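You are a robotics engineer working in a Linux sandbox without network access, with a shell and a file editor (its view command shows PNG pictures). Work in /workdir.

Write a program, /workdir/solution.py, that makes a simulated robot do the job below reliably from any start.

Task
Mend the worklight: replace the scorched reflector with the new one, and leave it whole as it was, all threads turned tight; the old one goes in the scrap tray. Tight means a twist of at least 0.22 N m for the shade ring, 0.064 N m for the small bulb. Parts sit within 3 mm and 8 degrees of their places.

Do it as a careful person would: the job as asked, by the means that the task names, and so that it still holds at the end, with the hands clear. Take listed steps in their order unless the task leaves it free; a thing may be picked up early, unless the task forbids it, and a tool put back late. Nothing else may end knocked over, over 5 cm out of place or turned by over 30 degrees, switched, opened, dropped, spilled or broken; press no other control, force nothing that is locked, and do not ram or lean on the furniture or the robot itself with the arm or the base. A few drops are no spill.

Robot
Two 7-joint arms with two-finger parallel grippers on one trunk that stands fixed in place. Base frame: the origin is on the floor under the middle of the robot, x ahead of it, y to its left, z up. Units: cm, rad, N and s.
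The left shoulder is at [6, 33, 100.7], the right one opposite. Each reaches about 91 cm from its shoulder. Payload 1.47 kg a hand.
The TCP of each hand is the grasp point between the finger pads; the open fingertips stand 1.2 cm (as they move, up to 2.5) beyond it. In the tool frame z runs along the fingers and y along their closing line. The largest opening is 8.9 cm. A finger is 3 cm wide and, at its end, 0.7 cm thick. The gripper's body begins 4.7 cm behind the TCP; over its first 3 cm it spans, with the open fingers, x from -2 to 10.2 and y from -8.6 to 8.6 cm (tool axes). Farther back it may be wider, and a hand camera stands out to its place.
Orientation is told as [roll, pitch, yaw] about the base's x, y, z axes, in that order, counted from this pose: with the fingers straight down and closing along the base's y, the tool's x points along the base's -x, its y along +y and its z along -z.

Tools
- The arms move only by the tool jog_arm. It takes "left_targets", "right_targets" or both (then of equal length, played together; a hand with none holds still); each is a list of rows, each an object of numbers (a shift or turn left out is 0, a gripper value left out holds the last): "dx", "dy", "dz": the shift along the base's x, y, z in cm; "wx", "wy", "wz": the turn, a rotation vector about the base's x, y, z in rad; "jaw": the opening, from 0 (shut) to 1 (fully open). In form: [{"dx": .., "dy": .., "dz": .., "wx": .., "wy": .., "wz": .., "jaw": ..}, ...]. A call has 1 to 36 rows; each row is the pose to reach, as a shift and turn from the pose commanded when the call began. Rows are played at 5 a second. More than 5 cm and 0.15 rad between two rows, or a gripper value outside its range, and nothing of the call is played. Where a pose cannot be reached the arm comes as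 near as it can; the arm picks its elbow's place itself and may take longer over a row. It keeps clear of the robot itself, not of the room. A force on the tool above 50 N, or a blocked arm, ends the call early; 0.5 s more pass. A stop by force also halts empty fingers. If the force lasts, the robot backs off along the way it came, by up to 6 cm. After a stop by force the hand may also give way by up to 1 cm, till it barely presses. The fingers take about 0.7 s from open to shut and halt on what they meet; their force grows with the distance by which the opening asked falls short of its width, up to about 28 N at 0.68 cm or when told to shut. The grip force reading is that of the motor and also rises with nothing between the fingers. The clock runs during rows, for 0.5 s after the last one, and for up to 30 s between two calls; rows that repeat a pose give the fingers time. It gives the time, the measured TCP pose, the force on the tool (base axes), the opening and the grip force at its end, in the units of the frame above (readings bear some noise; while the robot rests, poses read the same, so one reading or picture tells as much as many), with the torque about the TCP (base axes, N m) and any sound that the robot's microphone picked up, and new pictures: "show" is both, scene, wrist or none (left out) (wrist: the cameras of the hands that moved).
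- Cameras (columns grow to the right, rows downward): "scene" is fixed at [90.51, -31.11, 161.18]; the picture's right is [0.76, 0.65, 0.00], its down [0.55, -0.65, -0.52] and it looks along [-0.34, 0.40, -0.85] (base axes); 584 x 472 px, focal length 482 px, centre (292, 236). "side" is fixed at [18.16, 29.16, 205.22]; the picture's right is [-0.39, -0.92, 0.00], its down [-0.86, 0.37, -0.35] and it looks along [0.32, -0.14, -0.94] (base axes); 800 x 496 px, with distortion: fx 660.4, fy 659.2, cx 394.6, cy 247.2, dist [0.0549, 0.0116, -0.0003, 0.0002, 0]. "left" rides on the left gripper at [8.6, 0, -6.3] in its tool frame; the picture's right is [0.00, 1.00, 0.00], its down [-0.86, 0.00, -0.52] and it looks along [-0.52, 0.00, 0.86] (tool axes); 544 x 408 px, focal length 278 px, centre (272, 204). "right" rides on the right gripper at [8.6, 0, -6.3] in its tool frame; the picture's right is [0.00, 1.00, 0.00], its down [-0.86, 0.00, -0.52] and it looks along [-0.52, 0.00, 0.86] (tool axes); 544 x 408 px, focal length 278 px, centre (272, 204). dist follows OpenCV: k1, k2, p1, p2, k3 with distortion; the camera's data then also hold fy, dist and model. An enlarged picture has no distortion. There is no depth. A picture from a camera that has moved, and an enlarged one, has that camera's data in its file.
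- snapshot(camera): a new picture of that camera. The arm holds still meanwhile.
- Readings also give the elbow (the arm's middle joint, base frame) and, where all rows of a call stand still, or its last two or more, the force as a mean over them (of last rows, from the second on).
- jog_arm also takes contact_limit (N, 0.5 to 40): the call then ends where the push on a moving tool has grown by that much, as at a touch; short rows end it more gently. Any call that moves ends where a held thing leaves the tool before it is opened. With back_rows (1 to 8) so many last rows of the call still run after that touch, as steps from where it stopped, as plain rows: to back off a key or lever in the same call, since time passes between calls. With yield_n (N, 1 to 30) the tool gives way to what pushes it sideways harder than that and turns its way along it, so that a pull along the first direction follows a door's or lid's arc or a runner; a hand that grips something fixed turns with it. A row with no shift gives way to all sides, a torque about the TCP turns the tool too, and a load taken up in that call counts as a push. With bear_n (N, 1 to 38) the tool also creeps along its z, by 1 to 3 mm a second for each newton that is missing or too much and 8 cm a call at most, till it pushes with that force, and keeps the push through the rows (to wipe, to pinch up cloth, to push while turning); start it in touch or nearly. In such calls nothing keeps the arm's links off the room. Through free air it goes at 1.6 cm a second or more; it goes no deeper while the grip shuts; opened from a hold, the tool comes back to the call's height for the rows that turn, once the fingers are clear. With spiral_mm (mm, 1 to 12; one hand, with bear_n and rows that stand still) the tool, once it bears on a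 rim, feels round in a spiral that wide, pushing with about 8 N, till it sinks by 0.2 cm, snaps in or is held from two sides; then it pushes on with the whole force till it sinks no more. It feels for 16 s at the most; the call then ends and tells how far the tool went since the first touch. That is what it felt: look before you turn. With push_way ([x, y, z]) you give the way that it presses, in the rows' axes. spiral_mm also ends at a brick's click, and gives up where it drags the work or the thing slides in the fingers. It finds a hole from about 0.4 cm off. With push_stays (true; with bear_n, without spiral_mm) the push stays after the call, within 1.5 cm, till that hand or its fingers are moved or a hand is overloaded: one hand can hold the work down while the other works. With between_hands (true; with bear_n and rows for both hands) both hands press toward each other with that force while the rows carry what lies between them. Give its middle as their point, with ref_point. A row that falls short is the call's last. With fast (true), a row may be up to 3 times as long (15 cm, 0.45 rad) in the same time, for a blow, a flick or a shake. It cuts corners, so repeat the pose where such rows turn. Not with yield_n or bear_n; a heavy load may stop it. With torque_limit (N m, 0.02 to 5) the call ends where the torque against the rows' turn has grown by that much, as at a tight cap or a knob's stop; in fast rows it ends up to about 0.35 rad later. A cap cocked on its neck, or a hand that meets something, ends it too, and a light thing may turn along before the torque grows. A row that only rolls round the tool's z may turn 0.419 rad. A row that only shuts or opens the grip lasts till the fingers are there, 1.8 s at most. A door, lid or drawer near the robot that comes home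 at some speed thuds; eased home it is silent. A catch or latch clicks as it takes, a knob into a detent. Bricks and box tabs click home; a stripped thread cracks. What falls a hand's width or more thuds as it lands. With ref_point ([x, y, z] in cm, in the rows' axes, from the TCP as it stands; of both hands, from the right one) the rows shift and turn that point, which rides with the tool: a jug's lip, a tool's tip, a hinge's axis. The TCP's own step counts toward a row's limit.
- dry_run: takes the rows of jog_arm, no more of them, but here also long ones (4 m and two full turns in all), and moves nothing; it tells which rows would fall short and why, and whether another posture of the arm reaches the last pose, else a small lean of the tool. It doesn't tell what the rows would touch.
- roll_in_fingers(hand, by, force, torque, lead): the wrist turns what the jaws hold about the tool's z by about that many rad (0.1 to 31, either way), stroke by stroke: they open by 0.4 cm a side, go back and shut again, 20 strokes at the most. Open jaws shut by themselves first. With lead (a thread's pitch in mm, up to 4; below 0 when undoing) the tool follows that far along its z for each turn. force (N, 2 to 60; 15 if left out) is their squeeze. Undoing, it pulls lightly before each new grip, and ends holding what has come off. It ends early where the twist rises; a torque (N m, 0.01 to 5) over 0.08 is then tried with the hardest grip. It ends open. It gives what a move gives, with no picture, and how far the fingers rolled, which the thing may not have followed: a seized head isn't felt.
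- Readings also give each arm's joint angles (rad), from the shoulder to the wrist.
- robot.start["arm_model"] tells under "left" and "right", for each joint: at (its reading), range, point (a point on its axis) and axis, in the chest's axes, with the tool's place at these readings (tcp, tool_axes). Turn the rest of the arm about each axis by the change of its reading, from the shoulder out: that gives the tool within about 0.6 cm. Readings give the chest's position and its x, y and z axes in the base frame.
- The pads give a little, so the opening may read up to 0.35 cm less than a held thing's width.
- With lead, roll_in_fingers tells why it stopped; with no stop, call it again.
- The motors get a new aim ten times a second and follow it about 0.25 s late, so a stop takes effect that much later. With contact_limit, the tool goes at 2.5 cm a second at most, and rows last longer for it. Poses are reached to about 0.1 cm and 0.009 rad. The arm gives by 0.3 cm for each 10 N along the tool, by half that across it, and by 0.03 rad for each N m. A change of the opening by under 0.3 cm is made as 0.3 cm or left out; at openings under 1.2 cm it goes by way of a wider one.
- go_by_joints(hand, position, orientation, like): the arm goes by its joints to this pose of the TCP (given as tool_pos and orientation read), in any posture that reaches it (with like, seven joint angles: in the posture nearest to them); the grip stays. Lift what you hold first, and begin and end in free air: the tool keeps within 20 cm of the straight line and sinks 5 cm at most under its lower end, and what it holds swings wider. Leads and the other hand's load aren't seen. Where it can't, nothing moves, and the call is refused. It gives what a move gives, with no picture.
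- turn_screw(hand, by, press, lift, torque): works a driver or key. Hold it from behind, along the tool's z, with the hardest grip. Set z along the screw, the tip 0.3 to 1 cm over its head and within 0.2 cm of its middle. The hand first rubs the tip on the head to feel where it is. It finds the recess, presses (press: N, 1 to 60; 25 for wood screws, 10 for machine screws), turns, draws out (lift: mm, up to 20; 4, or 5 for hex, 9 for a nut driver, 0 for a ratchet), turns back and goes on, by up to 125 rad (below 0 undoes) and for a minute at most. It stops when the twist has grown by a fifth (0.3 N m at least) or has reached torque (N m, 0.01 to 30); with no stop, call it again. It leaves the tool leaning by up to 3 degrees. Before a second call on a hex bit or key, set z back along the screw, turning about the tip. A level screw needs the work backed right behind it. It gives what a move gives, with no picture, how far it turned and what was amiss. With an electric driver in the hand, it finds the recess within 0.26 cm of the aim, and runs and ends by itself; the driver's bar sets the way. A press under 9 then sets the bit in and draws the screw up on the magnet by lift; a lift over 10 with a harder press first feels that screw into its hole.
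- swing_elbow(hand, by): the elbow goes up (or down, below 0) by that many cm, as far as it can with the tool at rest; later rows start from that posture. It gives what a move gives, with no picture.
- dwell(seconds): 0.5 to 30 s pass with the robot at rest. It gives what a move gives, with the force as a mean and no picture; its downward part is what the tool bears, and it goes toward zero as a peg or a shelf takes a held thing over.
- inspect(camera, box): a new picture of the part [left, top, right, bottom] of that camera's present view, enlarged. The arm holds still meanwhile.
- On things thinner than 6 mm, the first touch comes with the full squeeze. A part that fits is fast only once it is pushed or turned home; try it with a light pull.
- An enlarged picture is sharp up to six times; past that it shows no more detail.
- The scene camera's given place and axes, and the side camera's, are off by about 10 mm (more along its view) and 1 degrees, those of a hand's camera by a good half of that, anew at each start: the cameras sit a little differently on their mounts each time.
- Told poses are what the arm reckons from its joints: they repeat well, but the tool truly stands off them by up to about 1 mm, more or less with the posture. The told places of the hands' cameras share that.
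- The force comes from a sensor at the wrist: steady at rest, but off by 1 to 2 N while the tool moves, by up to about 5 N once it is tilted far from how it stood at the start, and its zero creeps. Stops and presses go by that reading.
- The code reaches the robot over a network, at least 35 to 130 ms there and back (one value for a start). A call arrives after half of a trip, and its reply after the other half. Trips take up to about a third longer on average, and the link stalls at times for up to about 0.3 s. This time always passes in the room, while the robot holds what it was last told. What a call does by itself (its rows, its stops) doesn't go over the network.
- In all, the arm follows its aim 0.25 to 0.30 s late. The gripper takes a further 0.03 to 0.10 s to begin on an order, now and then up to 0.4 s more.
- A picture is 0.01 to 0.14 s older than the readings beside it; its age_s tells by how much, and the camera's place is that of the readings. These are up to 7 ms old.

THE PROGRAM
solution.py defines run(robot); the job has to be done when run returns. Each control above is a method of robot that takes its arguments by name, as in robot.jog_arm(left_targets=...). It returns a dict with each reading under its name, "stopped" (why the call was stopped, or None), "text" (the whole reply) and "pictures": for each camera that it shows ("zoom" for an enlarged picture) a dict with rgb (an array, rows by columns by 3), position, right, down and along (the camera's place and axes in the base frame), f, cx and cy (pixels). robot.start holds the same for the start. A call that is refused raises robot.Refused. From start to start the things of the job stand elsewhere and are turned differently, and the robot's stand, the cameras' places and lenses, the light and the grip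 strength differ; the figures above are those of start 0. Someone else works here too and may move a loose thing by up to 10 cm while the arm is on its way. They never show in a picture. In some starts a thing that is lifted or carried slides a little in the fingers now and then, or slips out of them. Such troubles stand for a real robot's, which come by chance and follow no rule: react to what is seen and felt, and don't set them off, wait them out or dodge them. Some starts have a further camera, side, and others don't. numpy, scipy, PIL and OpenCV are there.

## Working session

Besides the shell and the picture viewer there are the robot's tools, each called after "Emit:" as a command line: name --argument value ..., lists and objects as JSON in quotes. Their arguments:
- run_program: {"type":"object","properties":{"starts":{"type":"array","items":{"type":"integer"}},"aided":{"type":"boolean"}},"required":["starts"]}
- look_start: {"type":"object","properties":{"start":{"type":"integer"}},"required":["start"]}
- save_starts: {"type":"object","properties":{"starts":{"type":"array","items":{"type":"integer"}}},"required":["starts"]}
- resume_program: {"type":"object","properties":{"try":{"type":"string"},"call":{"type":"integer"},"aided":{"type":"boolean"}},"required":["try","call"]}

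Start 0 reads:
clock: 0.0
left_tool_pos: [39.88, 23.47, 105.26]
left_orientation: [0.002, 0.002, 0.002]
left_wrist_force: [0.0, 0.0, 0.0]
left_wrist_torque: [0.0, 0.0, 0.0]
left_grip_width: 8.9
left_gripper_force: 0.1
left_joint angles: [1.433, -0.742, -0.822, 2.178, -0.518, 1.529, -2.354]
left_elbow: [7.49, 50.5, 124.71]
right_tool_pos: [45.81, -6.46, 102.77]
right_orientation: [0.0, 0.001, -0.002]
right_wrist_force: [0.0, 0.0, 0.0]
right_wrist_torque: [0.0, 0.0, 0.0]
right_grip_width: 8.9
right_gripper_force: 0.1
right_joint angles: [0.52, 0.0, 0.068, 1.866, 0.0, 1.278, -2.552]
right_elbow: [10.39, -30.1, 129.96]
chest position: [0.01, 0.01, 100.7]
chest axes: [[1.0, -0.0002, 0.0], [0.0002, 1.0, 0.0], [0.0, 0.0, 1.0]]
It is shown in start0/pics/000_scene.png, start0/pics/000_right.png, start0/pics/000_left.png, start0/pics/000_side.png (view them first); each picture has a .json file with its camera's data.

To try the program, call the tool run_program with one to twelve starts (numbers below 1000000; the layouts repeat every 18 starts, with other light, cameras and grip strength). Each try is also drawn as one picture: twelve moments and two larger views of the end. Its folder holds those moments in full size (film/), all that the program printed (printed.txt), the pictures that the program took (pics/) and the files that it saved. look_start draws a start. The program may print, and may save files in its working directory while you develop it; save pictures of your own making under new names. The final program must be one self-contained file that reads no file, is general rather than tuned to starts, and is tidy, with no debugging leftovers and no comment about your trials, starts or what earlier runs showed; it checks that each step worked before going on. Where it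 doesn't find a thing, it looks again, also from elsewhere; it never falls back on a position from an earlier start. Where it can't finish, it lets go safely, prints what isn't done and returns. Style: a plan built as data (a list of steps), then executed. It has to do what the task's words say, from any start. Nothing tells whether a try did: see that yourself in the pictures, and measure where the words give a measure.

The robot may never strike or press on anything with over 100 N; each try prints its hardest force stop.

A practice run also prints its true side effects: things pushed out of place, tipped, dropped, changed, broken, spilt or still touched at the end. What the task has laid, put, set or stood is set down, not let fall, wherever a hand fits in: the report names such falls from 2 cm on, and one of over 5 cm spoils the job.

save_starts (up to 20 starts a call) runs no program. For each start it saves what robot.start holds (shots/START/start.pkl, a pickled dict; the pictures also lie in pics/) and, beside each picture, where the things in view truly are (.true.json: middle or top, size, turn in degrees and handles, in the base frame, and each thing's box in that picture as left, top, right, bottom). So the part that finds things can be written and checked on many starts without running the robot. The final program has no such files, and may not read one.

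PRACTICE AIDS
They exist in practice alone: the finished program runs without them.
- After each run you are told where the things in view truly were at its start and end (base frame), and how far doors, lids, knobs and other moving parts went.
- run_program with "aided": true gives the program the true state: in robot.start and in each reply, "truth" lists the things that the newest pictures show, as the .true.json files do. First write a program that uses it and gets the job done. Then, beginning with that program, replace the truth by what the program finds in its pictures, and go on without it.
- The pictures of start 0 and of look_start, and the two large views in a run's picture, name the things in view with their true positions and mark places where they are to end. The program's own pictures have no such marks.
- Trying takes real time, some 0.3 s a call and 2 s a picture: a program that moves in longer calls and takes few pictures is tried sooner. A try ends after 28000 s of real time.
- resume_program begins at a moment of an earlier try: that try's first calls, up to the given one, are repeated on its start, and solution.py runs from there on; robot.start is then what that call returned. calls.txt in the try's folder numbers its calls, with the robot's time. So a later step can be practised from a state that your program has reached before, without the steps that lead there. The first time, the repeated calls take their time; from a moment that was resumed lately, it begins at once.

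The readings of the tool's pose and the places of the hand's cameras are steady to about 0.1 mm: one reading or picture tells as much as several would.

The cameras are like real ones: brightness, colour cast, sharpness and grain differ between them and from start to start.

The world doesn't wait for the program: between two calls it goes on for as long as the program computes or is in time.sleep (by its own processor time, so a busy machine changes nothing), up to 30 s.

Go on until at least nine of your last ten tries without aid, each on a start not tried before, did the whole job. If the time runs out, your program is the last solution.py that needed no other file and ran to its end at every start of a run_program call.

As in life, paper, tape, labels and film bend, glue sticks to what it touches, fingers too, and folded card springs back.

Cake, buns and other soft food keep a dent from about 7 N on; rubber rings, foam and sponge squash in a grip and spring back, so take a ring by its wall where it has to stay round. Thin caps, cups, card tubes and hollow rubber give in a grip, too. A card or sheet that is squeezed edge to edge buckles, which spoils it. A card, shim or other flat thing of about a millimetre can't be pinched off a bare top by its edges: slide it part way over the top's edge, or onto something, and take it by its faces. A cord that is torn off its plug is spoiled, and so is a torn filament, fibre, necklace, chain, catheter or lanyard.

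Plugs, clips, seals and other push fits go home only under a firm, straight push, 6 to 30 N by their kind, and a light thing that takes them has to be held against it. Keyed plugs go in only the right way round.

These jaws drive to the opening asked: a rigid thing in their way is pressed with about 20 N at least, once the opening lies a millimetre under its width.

```bash
cd /workdir; ls -laR . | head -50; cat start0/pics/*.json; nproc; free -g; python3 -c "import cv2, scipy, numpy; print(cv2.__version__, scipy.__version__, numpy.__version__)"; pip list 2>/dev/null
```

```text
.:
total 16
drwxr-xr-x  4 agent agent 4096 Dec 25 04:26 .
drwxr-xr-x 22 root  root  4096 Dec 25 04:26 ..
drwxr-xr-x  2 agent agent 4096 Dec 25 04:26 pics
drwxr-xr-x  3 agent agent 4096 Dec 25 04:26 start0

./pics:
total 8
drwxr-xr-x 2 agent agent 4096 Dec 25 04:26 .
drwxr-xr-x 4 agent agent 4096 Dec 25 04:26 ..

./start0:
total 12
drwxr-xr-x 3 agent agent 4096 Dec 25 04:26 .
drwxr-xr-x 4 agent agent 4096 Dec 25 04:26 ..
drwxr-xr-x 2 agent agent 4096 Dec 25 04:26 pics

./start0/pics:
total 1628
drwxr-xr-x 2 agent agent   4096 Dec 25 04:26 .
drwxr-xr-x 3 agent agent   4096 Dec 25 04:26 ..
-rw-r--r-- 1 agent agent    192 Jan  1  1970 000_left.json
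-rw-r--r-- 1 agent agent 287673 Jan  1  1970 000_left.png
-rw-r--r-- 1 agent agent    192 Jan  1  1970 000_right.json
-rw-r--r-- 1 agent agent 297315 Jan  1  1970 000_right.png
-rw-r--r-- 1 agent agent    195 Jan  1  1970 000_scene.json
-rw-r--r-- 1 agent agent 436183 Jan  1  1970 000_scene.png
-rw-r--r-- 1 agent agent    275 Jan  1  1970 000_side.json
-rw-r--r-- 1 agent agent 613248 Jan  1  1970 000_side.png
{"position": [31.3, 23.48, 111.64], "right": [-0.0026, 1.0, 0.0011], "down": [0.8567, 0.0017, 0.5158], "along": [0.5158, 0.0022, -0.8567], "f": 277.8, "cx": 272.0, "cy": 204.0, "age_s": 0.064}{"position": [37.1, -6.4, 109.06], "right": [0.0002, 1.0, -0.0015], "down": [0.8568, 0.0006, 0.5156], "along": [0.5156, -0.0014, -0.8568], "f": 277.8, "cx": 272.0, "cy": 204.0, "age_s": 0.094}{"position": [90.51, -31.11, 161.18], "right": [0.7632, 0.6462, 0.0], "down": [0.552, -0.6519, -0.5198], "along": [-0.3359, 0.3967, -0.8543], "f": 481.9, "cx": 292.0, "cy": 236.0, "age_s": 0.097}{"position": [18.16, 29.16, 205.22], "right": [-0.3916, -0.9201, 0.0], "down": [-0.8618, 0.3668, -0.3503], "along": [0.3224, -0.1372, -0.9366], "f": 660.4, "cx": 394.6, "cy": 247.2, "fy": 659.2, "dist": [0.0549, 0.0116, -0.0003, 0.0002, 0], "model": "radial", "age_s": 0.073}2
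               total        used        free      shared  buff/cache   available
Mem:               3           0           3           0           0           3
Swap:              0           0           0
4.12.0 1.16.1 2.3.5
```

View /workdir/start0/pics/000_scene.png

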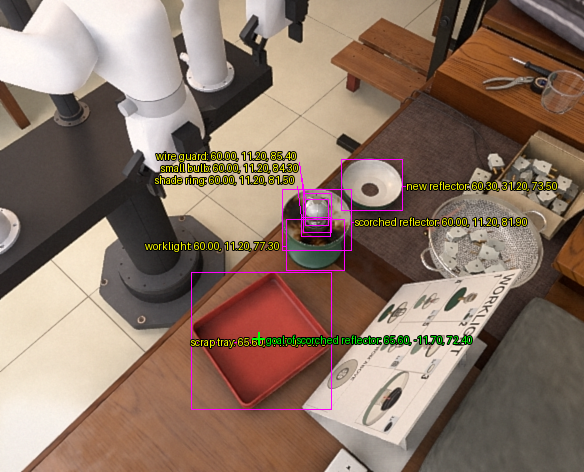

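View /workdir/start0/pics/000_right.png

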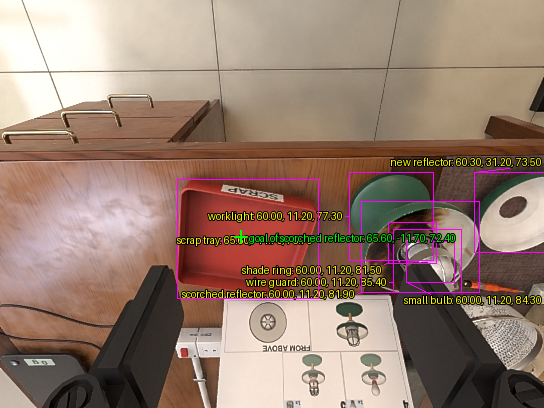

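View /workdir/start0/pics/000_left.png

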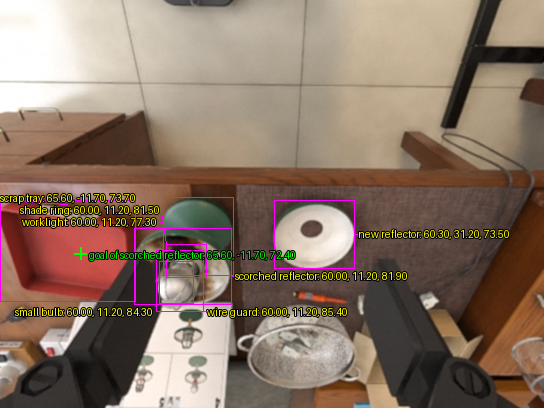

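View /workdir/start0/pics/000_side.png

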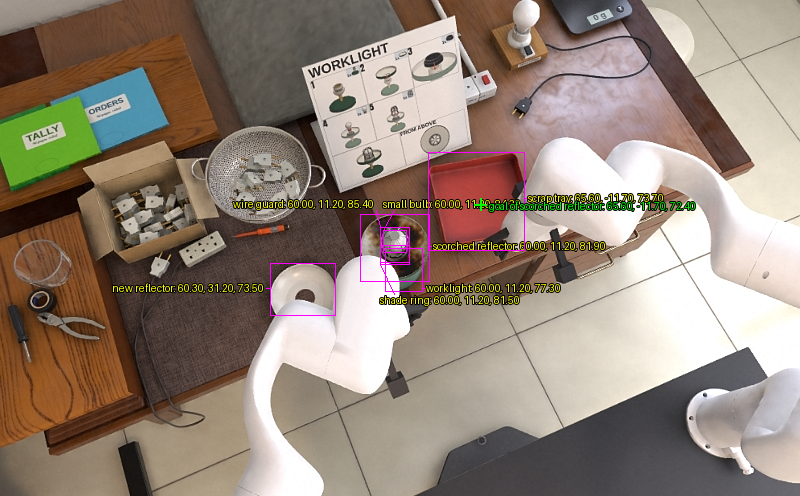

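Emit:
save_starts --starts '[0,1,2,3,4,5,6,7,8,9,10,11,12,13,14,15,16,17]'

```text
shots/0: start.pkl, pics/000_scene.true.json, pics/000_right.true.json, pics/000_left.true.json, pics/000_side.true.json
shots/1: start.pkl, pics/000_scene.true.json, pics/000_right.true.json, pics/000_left.true.json, pics/000_side.true.json
shots/2: start.pkl, pics/000_scene.true.json, pics/000_right.true.json, pics/000_left.true.json, pics/000_side.true.json
shots/3: start.pkl, pics/000_scene.true.json, pics/000_right.true.json, pics/000_left.true.json, pics/000_side.true.json
shots/4: start.pkl, pics/000_scene.true.json, pics/000_right.true.json, pics/000_left.true.json, pics/000_side.true.json
shots/5: start.pkl, pics/000_scene.true.json, pics/000_right.true.json, pics/000_left.true.json, pics/000_side.true.json
shots/6: start.pkl, pics/000_scene.true.json, pics/000_right.true.json, pics/000_left.true.json, pics/000_side.true.json
shots/7: start.pkl, pics/000_scene.true.json, pics/000_right.true.json, pics/000_left.true.json, pics/000_side.true.json
shots/8: start.pkl, pics/000_scene.true.json, pics/000_right.true.json, pics/000_left.true.json, pics/000_side.true.json
shots/9: start.pkl, pics/000_scene.true.json, pics/000_right.true.json, pics/000_left.true.json, pics/000_side.true.json
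shots/10: start.pkl, pics/000_scene.true.json, pics/000_right.true.json, pics/000_left.true.json, pics/000_side.true.json
shots/11: start.pkl, pics/000_scene.true.json, pics/000_right.true.json, pics/000_left.true.json, pics/000_side.true.json
shots/12: start.pkl, pics/000_scene.true.json, pics/000_right.true.json, pics/000_left.true.json, pics/000_side.true.json
shots/13: start.pkl, pics/000_scene.true.json, pics/000_right.true.json, pics/000_left.true.json, pics/000_side.true.json
shots/14: start.pkl, pics/000_scene.true.json, pics/000_right.true.json, pics/000_left.true.json, pics/000_side.true.json
shots/15: start.pkl, pics/000_scene.true.json, pics/000_right.true.json, pics/000_left.true.json, pics/000_side.true.json
shots/16: start.pkl, pics/000_scene.true.json, pics/000_right.true.json, pics/000_left.true.json, pics/000_side.true.json
shots/17: start.pkl, pics/000_scene.true.json, pics/000_right.true.json, pics/000_left.true.json, pics/000_side.true.json
```

```bash
cd /workdir; ls shots/0 shots/0/pics; cat shots/0/pics/000_scene.true.json; echo; python3 -c "
import pickle
s=pickle.load(open('shots/0/start.pkl','rb'))
for k,v in s.items():
    if k=='pictures':
        for c,p in v.items(): print(c,{a:(b if a!='rgb' else b.shape) for a,b in p.items()})
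    else: print(k,repr(v))
"
```

```text
shots/0:
pics
start.pkl

shots/0/pics:
000_left.json
000_left.png
000_left.true.json
000_right.json
000_right.png
000_right.true.json
000_scene.json
000_scene.png
000_scene.true.json
000_side.json
000_side.png
000_side.true.json
{"time_s": 0.0, "things": [{"name": "worklight", "centre": [60.0, 11.2, 77.3], "size": [12.0, 12.0, 10.6], "yaw": -48.0, "tilt": 0, "foot_top_z": [72.0, 82.6], "box": [286, 219, 344, 270]}, {"name": "new reflector", "centre": [60.3, 31.2, 73.5], "size": [13.7, 13.7, 3.0], "yaw": 154.0, "tilt": 0, "foot_top_z": [72.0, 75.0], "box": [341, 159, 402, 210]}, {"name": "shade ring", "centre": [60.0, 11.2, 81.5], "size": [5.8, 5.8, 1.9], "yaw": -48.0, "tilt": 0, "foot_top_z": [80.6, 82.5], "box": [301, 217, 330, 236]}, {"name": "small bulb", "centre": [60.0, 11.2, 84.3], "size": [4.5, 4.3, 7.4], "yaw": -48.0, "tilt": 0, "foot_top_z": [80.6, 88.0], "box": [305, 199, 328, 225]}, {"name": "wire guard", "centre": [60.0, 11.2, 85.4], "size": [5.5, 5.4, 7.2], "yaw": -48.0, "tilt": 0, "foot_top_z": [81.7, 89.0], "box": [303, 193, 331, 232]}, {"name": "scorched reflector", "centre": [60.0, 11.2, 81.9], "size": [13.7, 13.7, 3.0], "yaw": -48.0, "tilt": 0, "foot_top_z": [80.4, 83.4], "box": [282, 189, 351, 250]}, {"name": "scrap tray", "top": [65.6, -11.7, 72.4], "size": [19.4, 18.4], "yaw": -102.0}, {"name": "scrap tray", "centre": [65.6, -11.7, 73.7], "size": [20.0, 19.0, 3.5], "yaw": -102.0, "tilt": 0, "foot_top_z": [72.0, 75.5], "box": [191, 272, 331, 409]}]}
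stopped None
text 'clock: 0.0\nleft_tool_pos: [39.88, 23.47, 105.26]\nleft_orientation: [0.002, 0.002, 0.002]\nleft_wrist_force: [0.0, 0.0, 0.0]\nleft_wrist_torque: [0.0, 0.0, 0.0]\nleft_grip_width: 8.9\nleft_gripper_force: 0.1\nleft_joint angles: [1.433, -0.742, -0.822, 2.178, -0.518, 1.529, -2.354]\nleft_elbow: [7.49, 50.5, 124.71]\nright_tool_pos: [45.81, -6.46, 102.77]\nright_orientation: [0.0, 0.001, -0.002]\nright_wrist_force: [0.0, 0.0, 0.0]\nright_wrist_torque: [0.0, 0.0, 0.0]\nright_grip_width: 8.9\nright_gripper_force: 0.1\nright_joint angles: [0.52, 0.0, 0.068, 1.866, 0.0, 1.278, -2.552]\nright_elbow: [10.39, -30.1, 129.96]\nchest position: [0.01, 0.01, 100.7]\nchest axes: [[1.0, -0.0002, 0.0], [0.0002, 1.0, 0.0], [0.0, 0.0, 1.0]]'
clock 0.0
left_tool_pos [39.88, 23.47, 105.26]
left_orientation [0.002, 0.002, 0.002]
left_wrist_force [0.0, 0.0, 0.0]
left_wrist_torque [0.0, 0.0, 0.0]
left_grip_width 8.9
left_gripper_force 0.1
left_joint angles [1.433, -0.742, -0.822, 2.178, -0.518, 1.529, -2.354]
left_elbow [7.49, 50.5, 124.71]
right_tool_pos [45.81, -6.46, 102.77]
right_orientation [0.0, 0.001, -0.002]
right_wrist_force [0.0, 0.0, 0.0]
right_wrist_torque [0.0, 0.0, 0.0]
right_grip_width 8.9
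right_gripper_force 0.1
right_joint angles [0.52, 0.0, 0.068, 1.866, 0.0, 1.278, -2.552]
right_elbow [10.39, -30.1, 129.96]
chest position [0.01, 0.01, 100.7]
chest axes [[1.0, -0.0002, 0.0], [0.0002, 1.0, 0.0], [0.0, 0.0, 1.0]]
scene {'position': array([ 90.51, -31.11, 161.18]), 'right': array([0.7632, 0.6462, 0.    ]), 'down': array([ 0.552 , -0.6519, -0.5198]), 'along': array([-0.3359,  0.3967, -0.8543]), 'f': 481.9, 'cx': 292.0, 'cy': 236.0, 'age_s': 0.097, 'rgb': (472, 584, 3)}
right {'position': array([ 37.1 ,  -6.4 , 109.06]), 'right': array([ 2.0e-04,  1.0e+00, -1.5e-03]), 'down': array([8.568e-01, 6.000e-04, 5.156e-01]), 'along': array([ 0.5156, -0.0014, -0.8568]), 'f': 277.8, 'cx': 272.0, 'cy': 204.0, 'age_s': 0.094, 'rgb': (408, 544, 3)}
left {'position': array([ 31.3 ,  23.48, 111.64]), 'right': array([-0.0026,  1.    ,  0.0011]), 'down': array([0.8567, 0.0017, 0.5158]), 'along': array([ 0.5158,  0.0022, -0.8567]), 'f': 277.8, 'cx': 272.0, 'cy': 204.0, 'age_s': 0.064, 'rgb': (408, 544, 3)}
side {'position': array([ 18.16,  29.16, 205.22]), 'right': array([-0.3916, -0.9201,  0.    ]), 'down': array([-0.8618,  0.3668, -0.3503]), 'along': array([ 0.3224, -0.1372, -0.9366]), 'f': 660.4, 'cx': 394.6, 'cy': 247.2, 'fy': 659.2, 'dist': array([ 0.0549,  0.0116, -0.0003,  0.0002,  0.    ]), 'model': 'radial', 'age_s': 0.073, 'rgb': (496, 800, 3)}
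arm_model {'left': {'at': [1.43292, -0.74159, -0.82257, 2.17869, -0.51871, 1.52926, -2.35358], 'range': [[-3.05433, 3.05433], [-2.02458, 2.05949], [-3.05433, 3.05433], [-0.05236, 3.15905], [-3.05433, 3.05433], [-1.65806, 3.10669], [-3.05433, 3.05433]], 'point': [[6.0, 33.0, 0.0], [6.0, 33.0, 0.0], [3.28, 52.6, 21.61], [7.45, 50.52, 24.02], [34.54, 28.8, 29.24], [34.54, 28.8, 29.24], [39.9, 23.44, 19.52]], 'axis': [[0.0, 0.0, -1.0], [0.9905, 0.1375, 0.0], [0.0929, -0.669, -0.7374], [0.5996, 0.6289, -0.495], [-0.7055, 0.7073, 0.044], [0.708, 0.7062, 0.0003], [0.0015, -0.002, 1.0]], 'slides': [False, False, False, False, False, False, False], 'tcp': [39.87, 23.47, 4.54], 'tool_axes': [[-1.0, -0.0013, 0.0015], [-0.0013, 1.0, 0.002], [-0.0015, 0.002, -1.0]]}, 'right': {'at': [0.52046, 0.00035, 0.06807, 1.86558, 0.0007, 1.27758, -2.55167], 'range': [[-3.05433, 3.05433], [-2.02458, 2.05949], [-3.05433, 3.05433], [-0.05236, 3.15905], [-3.05433, 3.05433], [-1.65806, 3.10669], [-3.05433, 3.05433]], 'point': [[6.0, -33.0, 0.0], [6.0, -33.0, 0.0], [6.01, -33.0, 29.3], [10.37, -30.08, 29.3], [39.51, -10.64, 26.75], [39.51, -10.64, 26.75], [45.81, -6.43, 17.04]], 'axis': [[0.0, 0.0, 1.0], [-0.4972, 0.8676, 0.0], [0.0003, 0.0001, 1.0], [-0.5551, 0.8318, 0.0], [0.7959, 0.5311, -0.2908], [-0.5549, 0.8319, 0.0006], [-0.0019, -0.0005, -1.0]], 'slides': [False, False, False, False, False, False, False], 'tcp': [45.78, -6.44, 2.06], 'tool_axes': [[-1.0, 0.0017, 0.0019], [0.0017, 1.0, -0.0005], [-0.0019, -0.0005, -1.0]]}}
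```

```bash
cd /workdir; cat > summ.py <<'E'
import pickle,json,glob,sys
from PIL import Image
import numpy as np
for i in range(18):
    s=pickle.load(open(f'shots/{i}/start.pkl','rb'))
    T={}
    for f in glob.glob(f'shots/{i}/pics/*.true.json'):
        for t in json.load(open(f))['things']:
            if 'centre' in t: T[t['name']]=t
    print(i,list(s['pictures']),s['left_tool_pos'],s['right_tool_pos'],s['chest position'],s['pictures']['scene']['position'],s['pictures']['scene']['f'],s['pictures']['scene']['rgb'].shape)
    for n,t in T.items(): print('    ',n,t['centre'],t['size'],t['yaw'],t['foot_top_z'])
E
python3 summ.py
```

```text
0 ['scene', 'right', 'left', 'side'] [39.88, 23.47, 105.26] [45.81, -6.46, 102.77] [0.01, 0.01, 100.7] [ 90.51 -31.11 161.18] 481.9 (472, 584, 3)
     worklight [60.0, 11.2, 77.3] [12.0, 12.0, 10.6] -48.0 [72.0, 82.6]
     new reflector [60.3, 31.2, 73.5] [13.7, 13.7, 3.0] 154.0 [72.0, 75.0]
     shade ring [60.0, 11.2, 81.5] [5.8, 5.8, 1.9] -48.0 [80.6, 82.5]
     small bulb [60.0, 11.2, 84.3] [4.5, 4.3, 7.4] -48.0 [80.6, 88.0]
     wire guard [60.0, 11.2, 85.4] [5.5, 5.4, 7.2] -48.0 [81.7, 89.0]
     scorched reflector [60.0, 11.2, 81.9] [13.7, 13.7, 3.0] -48.0 [80.4, 83.4]
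     scrap tray [65.6, -11.7, 73.7] [20.0, 19.0, 3.5] -102.0 [72.0, 75.5]
1 ['scene', 'right', 'left', 'side'] [41.23, 21.03, 107.3] [43.53, -15.71, 102.84] [-0.01, 0.01, 100.69] [ 45.29 -68.82 147.06] 631.1 (472, 584, 3)
     worklight [64.7, -0.4, 77.3] [12.0, 12.0, 10.6] -125.0 [72.0, 82.6]
     new reflector [66.3, 21.7, 73.5] [13.7, 13.7, 3.0] -4.0 [72.0, 75.0]
     shade ring [64.7, -0.4, 81.5] [5.8, 5.8, 1.9] -125.0 [80.6, 82.5]
     small bulb [64.7, -0.4, 84.3] [4.5, 4.3, 7.4] -125.0 [80.6, 88.0]
     wire guard [64.7, -0.4, 85.4] [5.5, 5.4, 7.2] -125.0 [81.7, 89.0]
     scorched reflector [64.7, -0.4, 81.9] [13.7, 13.7, 3.0] -125.0 [80.4, 83.4]
     scrap tray [70.9, -25.4, 73.7] [20.0, 19.0, 3.5] -80.0 [72.0, 75.5]
2 ['scene', 'right', 'left', 'side'] [37.99, 26.41, 108.74] [37.49, -11.31, 107.08] [0.0, 0.01, 100.7] [ 36.48 -53.28 153.09] 640.6 (472, 584, 3)
     worklight [61.9, 7.0, 77.3] [12.0, 12.0, 10.6] -89.0 [72.0, 82.6]
     new reflector [61.5, 31.0, 73.5] [13.7, 13.7, 3.0] 82.0 [72.0, 75.0]
     shade ring [61.9, 7.0, 81.5] [5.8, 5.8, 1.9] -89.0 [80.6, 82.5]
     small bulb [61.9, 7.0, 84.3] [4.5, 4.3, 7.4] -89.0 [80.6, 88.0]
     wire guard [61.9, 7.0, 85.4] [5.5, 5.4, 7.2] -89.0 [81.7, 89.0]
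     scorched reflector [61.9, 7.0, 81.9] [13.7, 13.7, 3.0] -89.0 [80.4, 83.4]
     scrap tray [64.8, -18.1, 73.7] [20.0, 19.0, 3.5] -81.0 [72.0, 75.5]
3 ['scene', 'right', 'left', 'side'] [36.83, 27.98, 111.93] [43.82, -14.88, 104.9] [0.0, -0.0, 100.7] [ 20.22  77.73 144.93] 562.0 (472, 584, 3)
     worklight [65.5, 10.0, 77.3] [12.0, 12.0, 10.6] -108.0 [72.0, 82.6]
     new reflector [67.1, 44.5, 73.5] [13.7, 13.7, 3.0] -174.0 [72.0, 75.0]
     shade ring [65.5, 10.0, 81.5] [5.8, 5.8, 1.9] -108.0 [80.6, 82.5]
     small bulb [65.5, 10.0, 84.3] [4.5, 4.3, 7.4] -108.0 [80.6, 88.0]
     wire guard [65.5, 10.0, 85.4] [5.5, 5.4, 7.2] -108.0 [81.7, 89.0]
     scorched reflector [65.5, 10.0, 81.9] [13.7, 13.7, 3.0] -108.0 [80.4, 83.4]
     scrap tray [73.0, -17.0, 73.7] [20.0, 19.0, 3.5] -87.0 [72.0, 75.5]
4 ['scene', 'right', 'left', 'side'] [47.72, 12.46, 104.43] [41.7, -20.13, 101.64] [-0.0, 0.01, 100.7] [ 86.1   52.8  142.95] 643.2 (472, 584, 3)
     worklight [49.5, -5.9, 77.3] [12.0, 12.0, 10.6] -139.0 [72.0, 82.6]
     new reflector [50.6, 18.2, 73.5] [13.7, 13.7, 3.0] -138.0 [72.0, 75.0]
     shade ring [49.5, -5.9, 81.5] [5.8, 5.8, 1.9] -139.0 [80.6, 82.5]
     small bulb [49.5, -5.9, 84.3] [4.5, 4.3, 7.4] -139.0 [80.6, 88.0]
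     wire guard [49.5, -5.9, 85.4] [5.5, 5.4, 7.2] -139.0 [81.7, 89.0]
     scorched reflector [49.5, -5.9, 81.9] [13.7, 13.7, 3.0] -139.0 [80.4, 83.4]
     scrap tray [53.9, -35.1, 73.7] [20.0, 19.0, 3.5] -93.0 [72.0, 75.5]
     orange tester screwdriver [68.0, 20.1, 72.6] [1.4, 1.3, 12.8] -12.0 [71.7, 73.5]
     white plug [76.5, 20.7, 73.4] [2.9, 1.5, 5.4] 137.0 [72.4, 74.4]
     steel colander [77.5, 15.6, 76.3] [28.5, 21.4, 8.6] -117.0 [72.0, 80.6]
     worklight leaflet [78.4, -16.3, 85.3] [32.0, 19.3, 26.5] -83.0 [72.0, 98.5]
     three-way socket block [68.7, 32.3, 73.0] [3.7, 9.0, 2.1] -171.0 [72.0, 74.1]
5 ['scene', 'right', 'left', 'side'] [40.42, 22.53, 108.59] [37.71, -10.65, 109.75] [0.01, 0.0, 100.7] [ 38.8   79.22 139.63] 511.6 (472, 584, 3)
     worklight [72.0, 12.3, 77.3] [12.0, 12.0, 10.6] -86.0 [72.0, 82.6]
     new reflector [69.6, 35.8, 73.5] [13.7, 13.7, 3.0] 103.0 [72.0, 75.0]
     shade ring [72.0, 12.3, 81.5] [5.8, 5.8, 1.9] -86.0 [80.6, 82.5]
     small bulb [72.0, 12.3, 84.3] [4.5, 4.3, 7.4] -86.0 [80.6, 88.0]
     wire guard [72.0, 12.3, 85.4] [5.5, 5.4, 7.2] -86.0 [81.7, 89.0]
     scorched reflector [72.0, 12.3, 81.9] [13.7, 13.7, 3.0] -86.0 [80.4, 83.4]
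6 ['scene', 'right', 'left', 'side'] [43.12, 16.82, 104.25] [35.35, -16.78, 111.17] [-0.01, 0.02, 100.7] [ 36.15 -70.94 148.53] 519.5 (472, 584, 3)
     worklight [49.7, 2.9, 77.3] [12.0, 12.0, 10.6] -125.0 [72.0, 82.6]
     new reflector [50.3, 29.6, 73.5] [13.7, 13.7, 3.0] 98.0 [72.0, 75.0]
     shade ring [49.7, 2.9, 81.5] [5.8, 5.8, 1.9] -125.0 [80.6, 82.5]
     small bulb [49.7, 2.9, 84.3] [4.5, 4.3, 7.4] -125.0 [80.6, 88.0]
     wire guard [49.7, 2.9, 85.4] [5.5, 5.4, 7.2] -125.0 [81.7, 89.0]
     scorched reflector [49.7, 2.9, 81.9] [13.7, 13.7, 3.0] -125.0 [80.4, 83.4]
     orange tester screwdriver [68.0, 25.1, 72.6] [1.4, 1.3, 12.8] -12.0 [71.7, 73.5]
     white plug [74.7, 15.0, 73.7] [2.9, 1.5, 5.4] 85.0 [72.2, 75.2]
     scrap tray [52.6, -29.4, 73.7] [20.0, 19.0, 3.5] -96.0 [72.0, 75.5]
7 ['scene', 'right', 'left', 'side'] [42.71, 17.85, 107.49] [37.14, -12.46, 111.69] [-0.0, -0.02, 100.69] [ 32.52 -62.21 147.48] 648.4 (472, 584, 3)
     worklight [64.6, 5.7, 77.3] [12.0, 12.0, 10.6] -104.0 [72.0, 82.6]
     new reflector [65.4, 25.8, 73.5] [13.7, 13.7, 3.0] 90.0 [72.0, 75.0]
     shade ring [64.6, 5.7, 81.5] [5.8, 5.8, 1.9] -104.0 [80.6, 82.5]
     small bulb [64.6, 5.7, 84.3] [4.5, 4.3, 7.4] -104.0 [80.6, 88.0]
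     wire guard [64.6, 5.7, 85.4] [5.5, 5.4, 7.2] -104.0 [81.7, 89.0]
     scorched reflector [64.6, 5.7, 81.9] [13.7, 13.7, 3.0] -104.0 [80.4, 83.4]
8 ['scene', 'right', 'left', 'side'] [39.72, 23.86, 110.39] [43.48, -15.81, 103.59] [0.0, 0.01, 100.69] [  33.24 -129.45  195.93] 648.4 (472, 584, 3)
     worklight [57.2, 4.5, 77.3] [12.0, 12.0, 10.6] -87.0 [72.0, 82.6]
     new reflector [55.2, 26.5, 73.5] [13.7, 13.7, 3.0] -88.0 [72.0, 75.0]
     shade ring [57.2, 4.5, 81.5] [5.8, 5.8, 1.9] -87.0 [80.6, 82.5]
     small bulb [57.2, 4.5, 84.3] [4.5, 4.3, 7.4] -87.0 [80.6, 88.0]
     wire guard [57.2, 4.5, 85.4] [5.5, 5.4, 7.2] -87.0 [81.7, 89.0]
     scorched reflector [57.2, 4.5, 81.9] [13.7, 13.7, 3.0] -87.0 [80.4, 83.4]
     scrap tray [59.9, -27.1, 73.7] [20.0, 19.0, 3.5] -109.0 [72.0, 75.5]
9 ['scene', 'right', 'left', 'side'] [38.67, 6.13, 107.41] [39.27, -36.1, 109.27] [0.0, -0.0, 100.7] [ 38.73  33.16 167.72] 481.3 (472, 584, 3)
     worklight [65.7, -17.7, 77.3] [12.0, 12.0, 10.6] -118.0 [72.0, 82.6]
     new reflector [66.2, 17.6, 73.5] [13.7, 13.7, 3.0] 1.0 [72.0, 75.0]
     shade ring [65.7, -17.7, 81.5] [5.8, 5.8, 1.9] -118.0 [80.6, 82.5]
     small bulb [65.7, -17.7, 84.3] [4.5, 4.3, 7.4] -118.0 [80.6, 88.0]
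     wire guard [65.7, -17.7, 85.4] [5.5, 5.4, 7.2] -118.0 [81.7, 89.0]
     scorched reflector [65.7, -17.7, 81.9] [13.7, 13.7, 3.0] -118.0 [80.4, 83.4]
10 ['scene', 'right', 'left', 'side'] [37.42, 11.59, 109.86] [38.35, -25.8, 108.56] [-0.01, -0.0, 100.71] [ 26.16  54.83 135.13] 610.4 (472, 584, 3)
     worklight [64.0, -6.4, 77.3] [12.0, 12.0, 10.6] -63.0 [72.0, 82.6]
     new reflector [69.8, 14.7, 73.5] [13.7, 13.7, 3.0] -1.0 [72.0, 75.0]
     shade ring [64.0, -6.4, 81.5] [5.8, 5.8, 1.9] -63.0 [80.6, 82.5]
     small bulb [64.0, -6.4, 84.3] [4.5, 4.3, 7.4] -63.0 [80.6, 88.0]
     wire guard [64.0, -6.4, 85.4] [5.5, 5.4, 7.2] -63.0 [81.7, 89.0]
     scorched reflector [64.0, -6.4, 81.9] [13.7, 13.7, 3.0] -63.0 [80.4, 83.4]
11 ['scene', 'right', 'left', 'side'] [43.19, 16.62, 103.66] [42.95, -17.15, 106.14] [-0.01, -0.0, 100.7] [ 16.2  -67.51 134.77] 648.4 (472, 584, 3)
     worklight [55.0, 1.6, 77.3] [12.0, 12.0, 10.6] -55.0 [72.0, 82.6]
     new reflector [55.7, 23.3, 73.5] [13.7, 13.7, 3.0] -97.0 [72.0, 75.0]
     shade ring [55.0, 1.6, 81.5] [5.8, 5.8, 1.9] -55.0 [80.6, 82.5]
     small bulb [55.0, 1.6, 84.3] [4.5, 4.3, 7.4] -55.0 [80.6, 88.0]
     wire guard [55.0, 1.6, 85.4] [5.5, 5.4, 7.2] -55.0 [81.7, 89.0]
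     scorched reflector [55.0, 1.6, 81.9] [13.7, 13.7, 3.0] -55.0 [80.4, 83.4]
     scrap tray [58.0, -25.0, 73.7] [20.0, 19.0, 3.5] -85.0 [72.0, 75.5]
     orange tester screwdriver [73.0, 20.1, 72.6] [1.4, 1.3, 12.8] -12.0 [71.7, 73.5]
     white plug [77.2, 17.9, 74.0] [2.9, 1.5, 5.4] 161.0 [72.9, 75.2]
12 ['scene', 'right', 'left', 'side'] [41.57, 20.32, 105.08] [42.69, -17.93, 101.72] [-0.01, 0.0, 100.71] [ 56.5  -82.25 138.52] 496.5 (472, 584, 3)
     worklight [50.5, -0.1, 77.3] [12.0, 12.0, 10.6] -59.0 [72.0, 82.6]
     new reflector [50.5, 23.5, 73.5] [13.7, 13.7, 3.0] 76.0 [72.0, 75.0]
     shade ring [50.5, -0.1, 81.5] [5.8, 5.8, 1.9] -59.0 [80.6, 82.5]
     small bulb [50.5, -0.1, 84.3] [4.5, 4.3, 7.4] -59.0 [80.6, 88.0]
     wire guard [50.5, -0.1, 85.4] [5.5, 5.4, 7.2] -59.0 [81.7, 89.0]
     scorched reflector [50.5, -0.1, 81.9] [13.7, 13.7, 3.0] -59.0 [80.4, 83.4]
     scrap tray [58.3, -32.0, 73.7] [20.0, 19.0, 3.5] -92.0 [72.0, 75.5]
     orange tester screwdriver [68.0, 20.1, 72.6] [1.4, 1.3, 12.8] -12.0 [71.7, 73.5]
     worklight leaflet [80.0, -15.0, 85.3] [32.0, 19.3, 26.5] -90.0 [72.0, 98.5]
     white plug [72.2, 17.9, 74.0] [2.9, 1.5, 5.4] 161.0 [72.9, 75.2]
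     three-way socket block [68.7, 32.3, 73.0] [3.7, 9.0, 2.1] -171.0 [72.0, 74.1]
13 ['scene', 'right', 'left', 'side'] [37.64, 10.82, 109.55] [55.32, -33.86, 101.84] [-0.0, -0.01, 100.71] [ 20.88  55.13 189.4 ] 648.4 (472, 584, 3)
     worklight [67.2, -12.6, 77.3] [12.0, 12.0, 10.6] -67.0 [72.0, 82.6]
     new reflector [61.1, 19.2, 73.5] [13.7, 13.7, 3.0] 91.0 [72.0, 75.0]
     shade ring [67.2, -12.6, 81.5] [5.8, 5.8, 1.9] -67.0 [80.6, 82.5]
     small bulb [67.2, -12.6, 84.3] [4.5, 4.3, 7.4] -67.0 [80.6, 88.0]
     wire guard [67.2, -12.6, 85.4] [5.5, 5.4, 7.2] -67.0 [81.7, 89.0]
     scorched reflector [67.2, -12.6, 81.9] [13.7, 13.7, 3.0] -67.0 [80.4, 83.4]
     scrap tray [63.1, -36.3, 73.7] [20.0, 19.0, 3.5] -89.0 [72.0, 75.5]
     black lamp plug [83.5, -45.9, 72.7] [2.9, 1.5, 5.4] -150.0 [72.0, 73.5]
     worklight leaflet [90.0, -15.0, 85.3] [32.0, 19.3, 26.5] -90.0 [72.0, 98.5]
14 ['scene', 'right', 'left', 'side'] [40.97, 34.32, 107.04] [45.44, -8.71, 104.53] [0.01, -0.01, 100.68] [ 78.55 -94.6  168.56] 648.4 (472, 584, 3)
     worklight [54.1, 15.4, 77.3] [12.0, 12.0, 10.6] -100.0 [72.0, 82.6]
     new reflector [59.2, 37.3, 73.5] [13.7, 13.7, 3.0] 2.0 [72.0, 75.0]
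     shade ring [54.1, 15.4, 81.5] [5.8, 5.8, 1.9] -100.0 [80.6, 82.5]
     small bulb [54.1, 15.4, 84.3] [4.5, 4.3, 7.4] -100.0 [80.6, 88.0]
     wire guard [54.1, 15.4, 85.4] [5.5, 5.4, 7.2] -100.0 [81.7, 89.0]
     scorched reflector [54.1, 15.4, 81.9] [13.7, 13.7, 3.0] -100.0 [80.4, 83.4]
     scrap tray [62.8, -24.7, 73.7] [20.0, 19.0, 3.5] -85.0 [72.0, 75.5]
15 ['scene', 'right', 'left', 'side'] [45.96, 5.54, 98.96] [38.94, -24.97, 110.81] [0.01, -0.01, 100.71] [ 32.83 -86.69 136.7 ] 589.5 (472, 584, 3)
     worklight [64.1, -14.4, 77.3] [12.0, 12.0, 10.6] -105.0 [72.0, 82.6]
     new reflector [55.3, 22.5, 73.5] [13.7, 13.7, 3.0] 150.0 [72.0, 75.0]
     shade ring [64.1, -14.4, 81.5] [5.8, 5.8, 1.9] -105.0 [80.6, 82.5]
     small bulb [64.1, -14.4, 84.3] [4.5, 4.3, 7.4] -105.0 [80.6, 88.0]
     wire guard [64.1, -14.4, 85.4] [5.5, 5.4, 7.2] -105.0 [81.7, 89.0]
     scorched reflector [64.1, -14.4, 81.9] [13.7, 13.7, 3.0] -105.0 [80.4, 83.4]
     orange tester screwdriver [73.0, 20.1, 72.6] [1.4, 1.3, 12.8] -12.0 [71.7, 73.5]
     white plug [77.8, 14.1, 73.3] [2.9, 1.5, 5.4] -151.0 [72.5, 74.0]
     steel colander [82.5, 15.6, 76.3] [28.5, 21.4, 8.6] -117.0 [72.0, 80.6]
16 ['scene', 'right', 'left', 'side'] [34.05, 19.37, 111.6] [37.24, -12.24, 111.04] [-0.01, -0.0, 100.71] [ 30.57 -61.8  145.96] 587.5 (472, 584, 3)
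     worklight [58.6, 9.6, 77.3] [12.0, 12.0, 10.6] -60.0 [72.0, 82.6]
     new reflector [58.5, 30.7, 73.5] [13.7, 13.7, 3.0] -18.0 [72.0, 75.0]
     shade ring [58.6, 9.6, 81.5] [5.8, 5.8, 1.9] -60.0 [80.6, 82.5]
     small bulb [58.6, 9.6, 84.3] [4.5, 4.3, 7.4] -60.0 [80.6, 88.0]
     wire guard [58.6, 9.6, 85.4] [5.5, 5.4, 7.2] -60.0 [81.7, 89.0]
     scorched reflector [58.6, 9.6, 81.9] [13.7, 13.7, 3.0] -60.0 [80.4, 83.4]
17 ['scene', 'right', 'left', 'side'] [37.12, 27.62, 109.41] [37.99, -9.52, 109.15] [-0.02, -0.01, 100.71] [   0.91 -115.83  202.68] 648.4 (472, 584, 3)
     worklight [50.9, 9.5, 77.3] [12.0, 12.0, 10.6] -101.0 [72.0, 82.6]
     new reflector [50.6, 34.2, 73.5] [13.7, 13.7, 3.0] 122.0 [72.0, 75.0]
     shade ring [50.9, 9.5, 81.5] [5.8, 5.8, 1.9] -101.0 [80.6, 82.5]
     small bulb [50.9, 9.5, 84.3] [4.5, 4.3, 7.4] -101.0 [80.6, 88.0]
     wire guard [50.9, 9.5, 85.4] [5.5, 5.4, 7.2] -101.0 [81.7, 89.0]
     scorched reflector [50.9, 9.5, 81.9] [13.7, 13.7, 3.0] -101.0 [80.4, 83.4]
     scrap tray [54.0, -29.7, 73.7] [20.0, 19.0, 3.5] -92.0 [72.0, 75.5]
```

```bash
cd /workdir; mkdir -p v; cat > mont.py <<'E'
import sys
from PIL import Image, ImageDraw
def mont(files,out,cols=3,w=584,labels=None):
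    ims=[Image.open(f).convert('RGB') if isinstance(f,str) else Image.fromarray(f) for f in files]
    ims=[im.resize((w,int(im.height*w/im.width)),Image.LANCZOS) for im in ims]
    h=max(im.height for im in ims)
    rows=(len(ims)+cols-1)//cols
    M=Image.new('RGB',(w*cols,h*rows))
    for k,im in enumerate(ims):
        d=ImageDraw.Draw(im); d.text((3,3),labels[k] if labels else (files[k][-30:] if isinstance(files[k],str) else str(k)),fill=(255,255,0))
        M.paste(im,((k%cols)*w,(k//cols)*h))
    M.save(out)
if __name__=='__main__':
    mont(sys.argv[4:],sys.argv[1],int(sys.argv[2]),int(sys.argv[3]))
E
python3 mont.py v/a.png 3 584 shots/{0,1,2,3,4,5,6,7,8}/pics/000_scene.png; python3 mont.py v/b.png 3 584 shots/{9,10,11,12,13,14,15,16,17}/pics/000_scene.png
```

```text
(no output)
```

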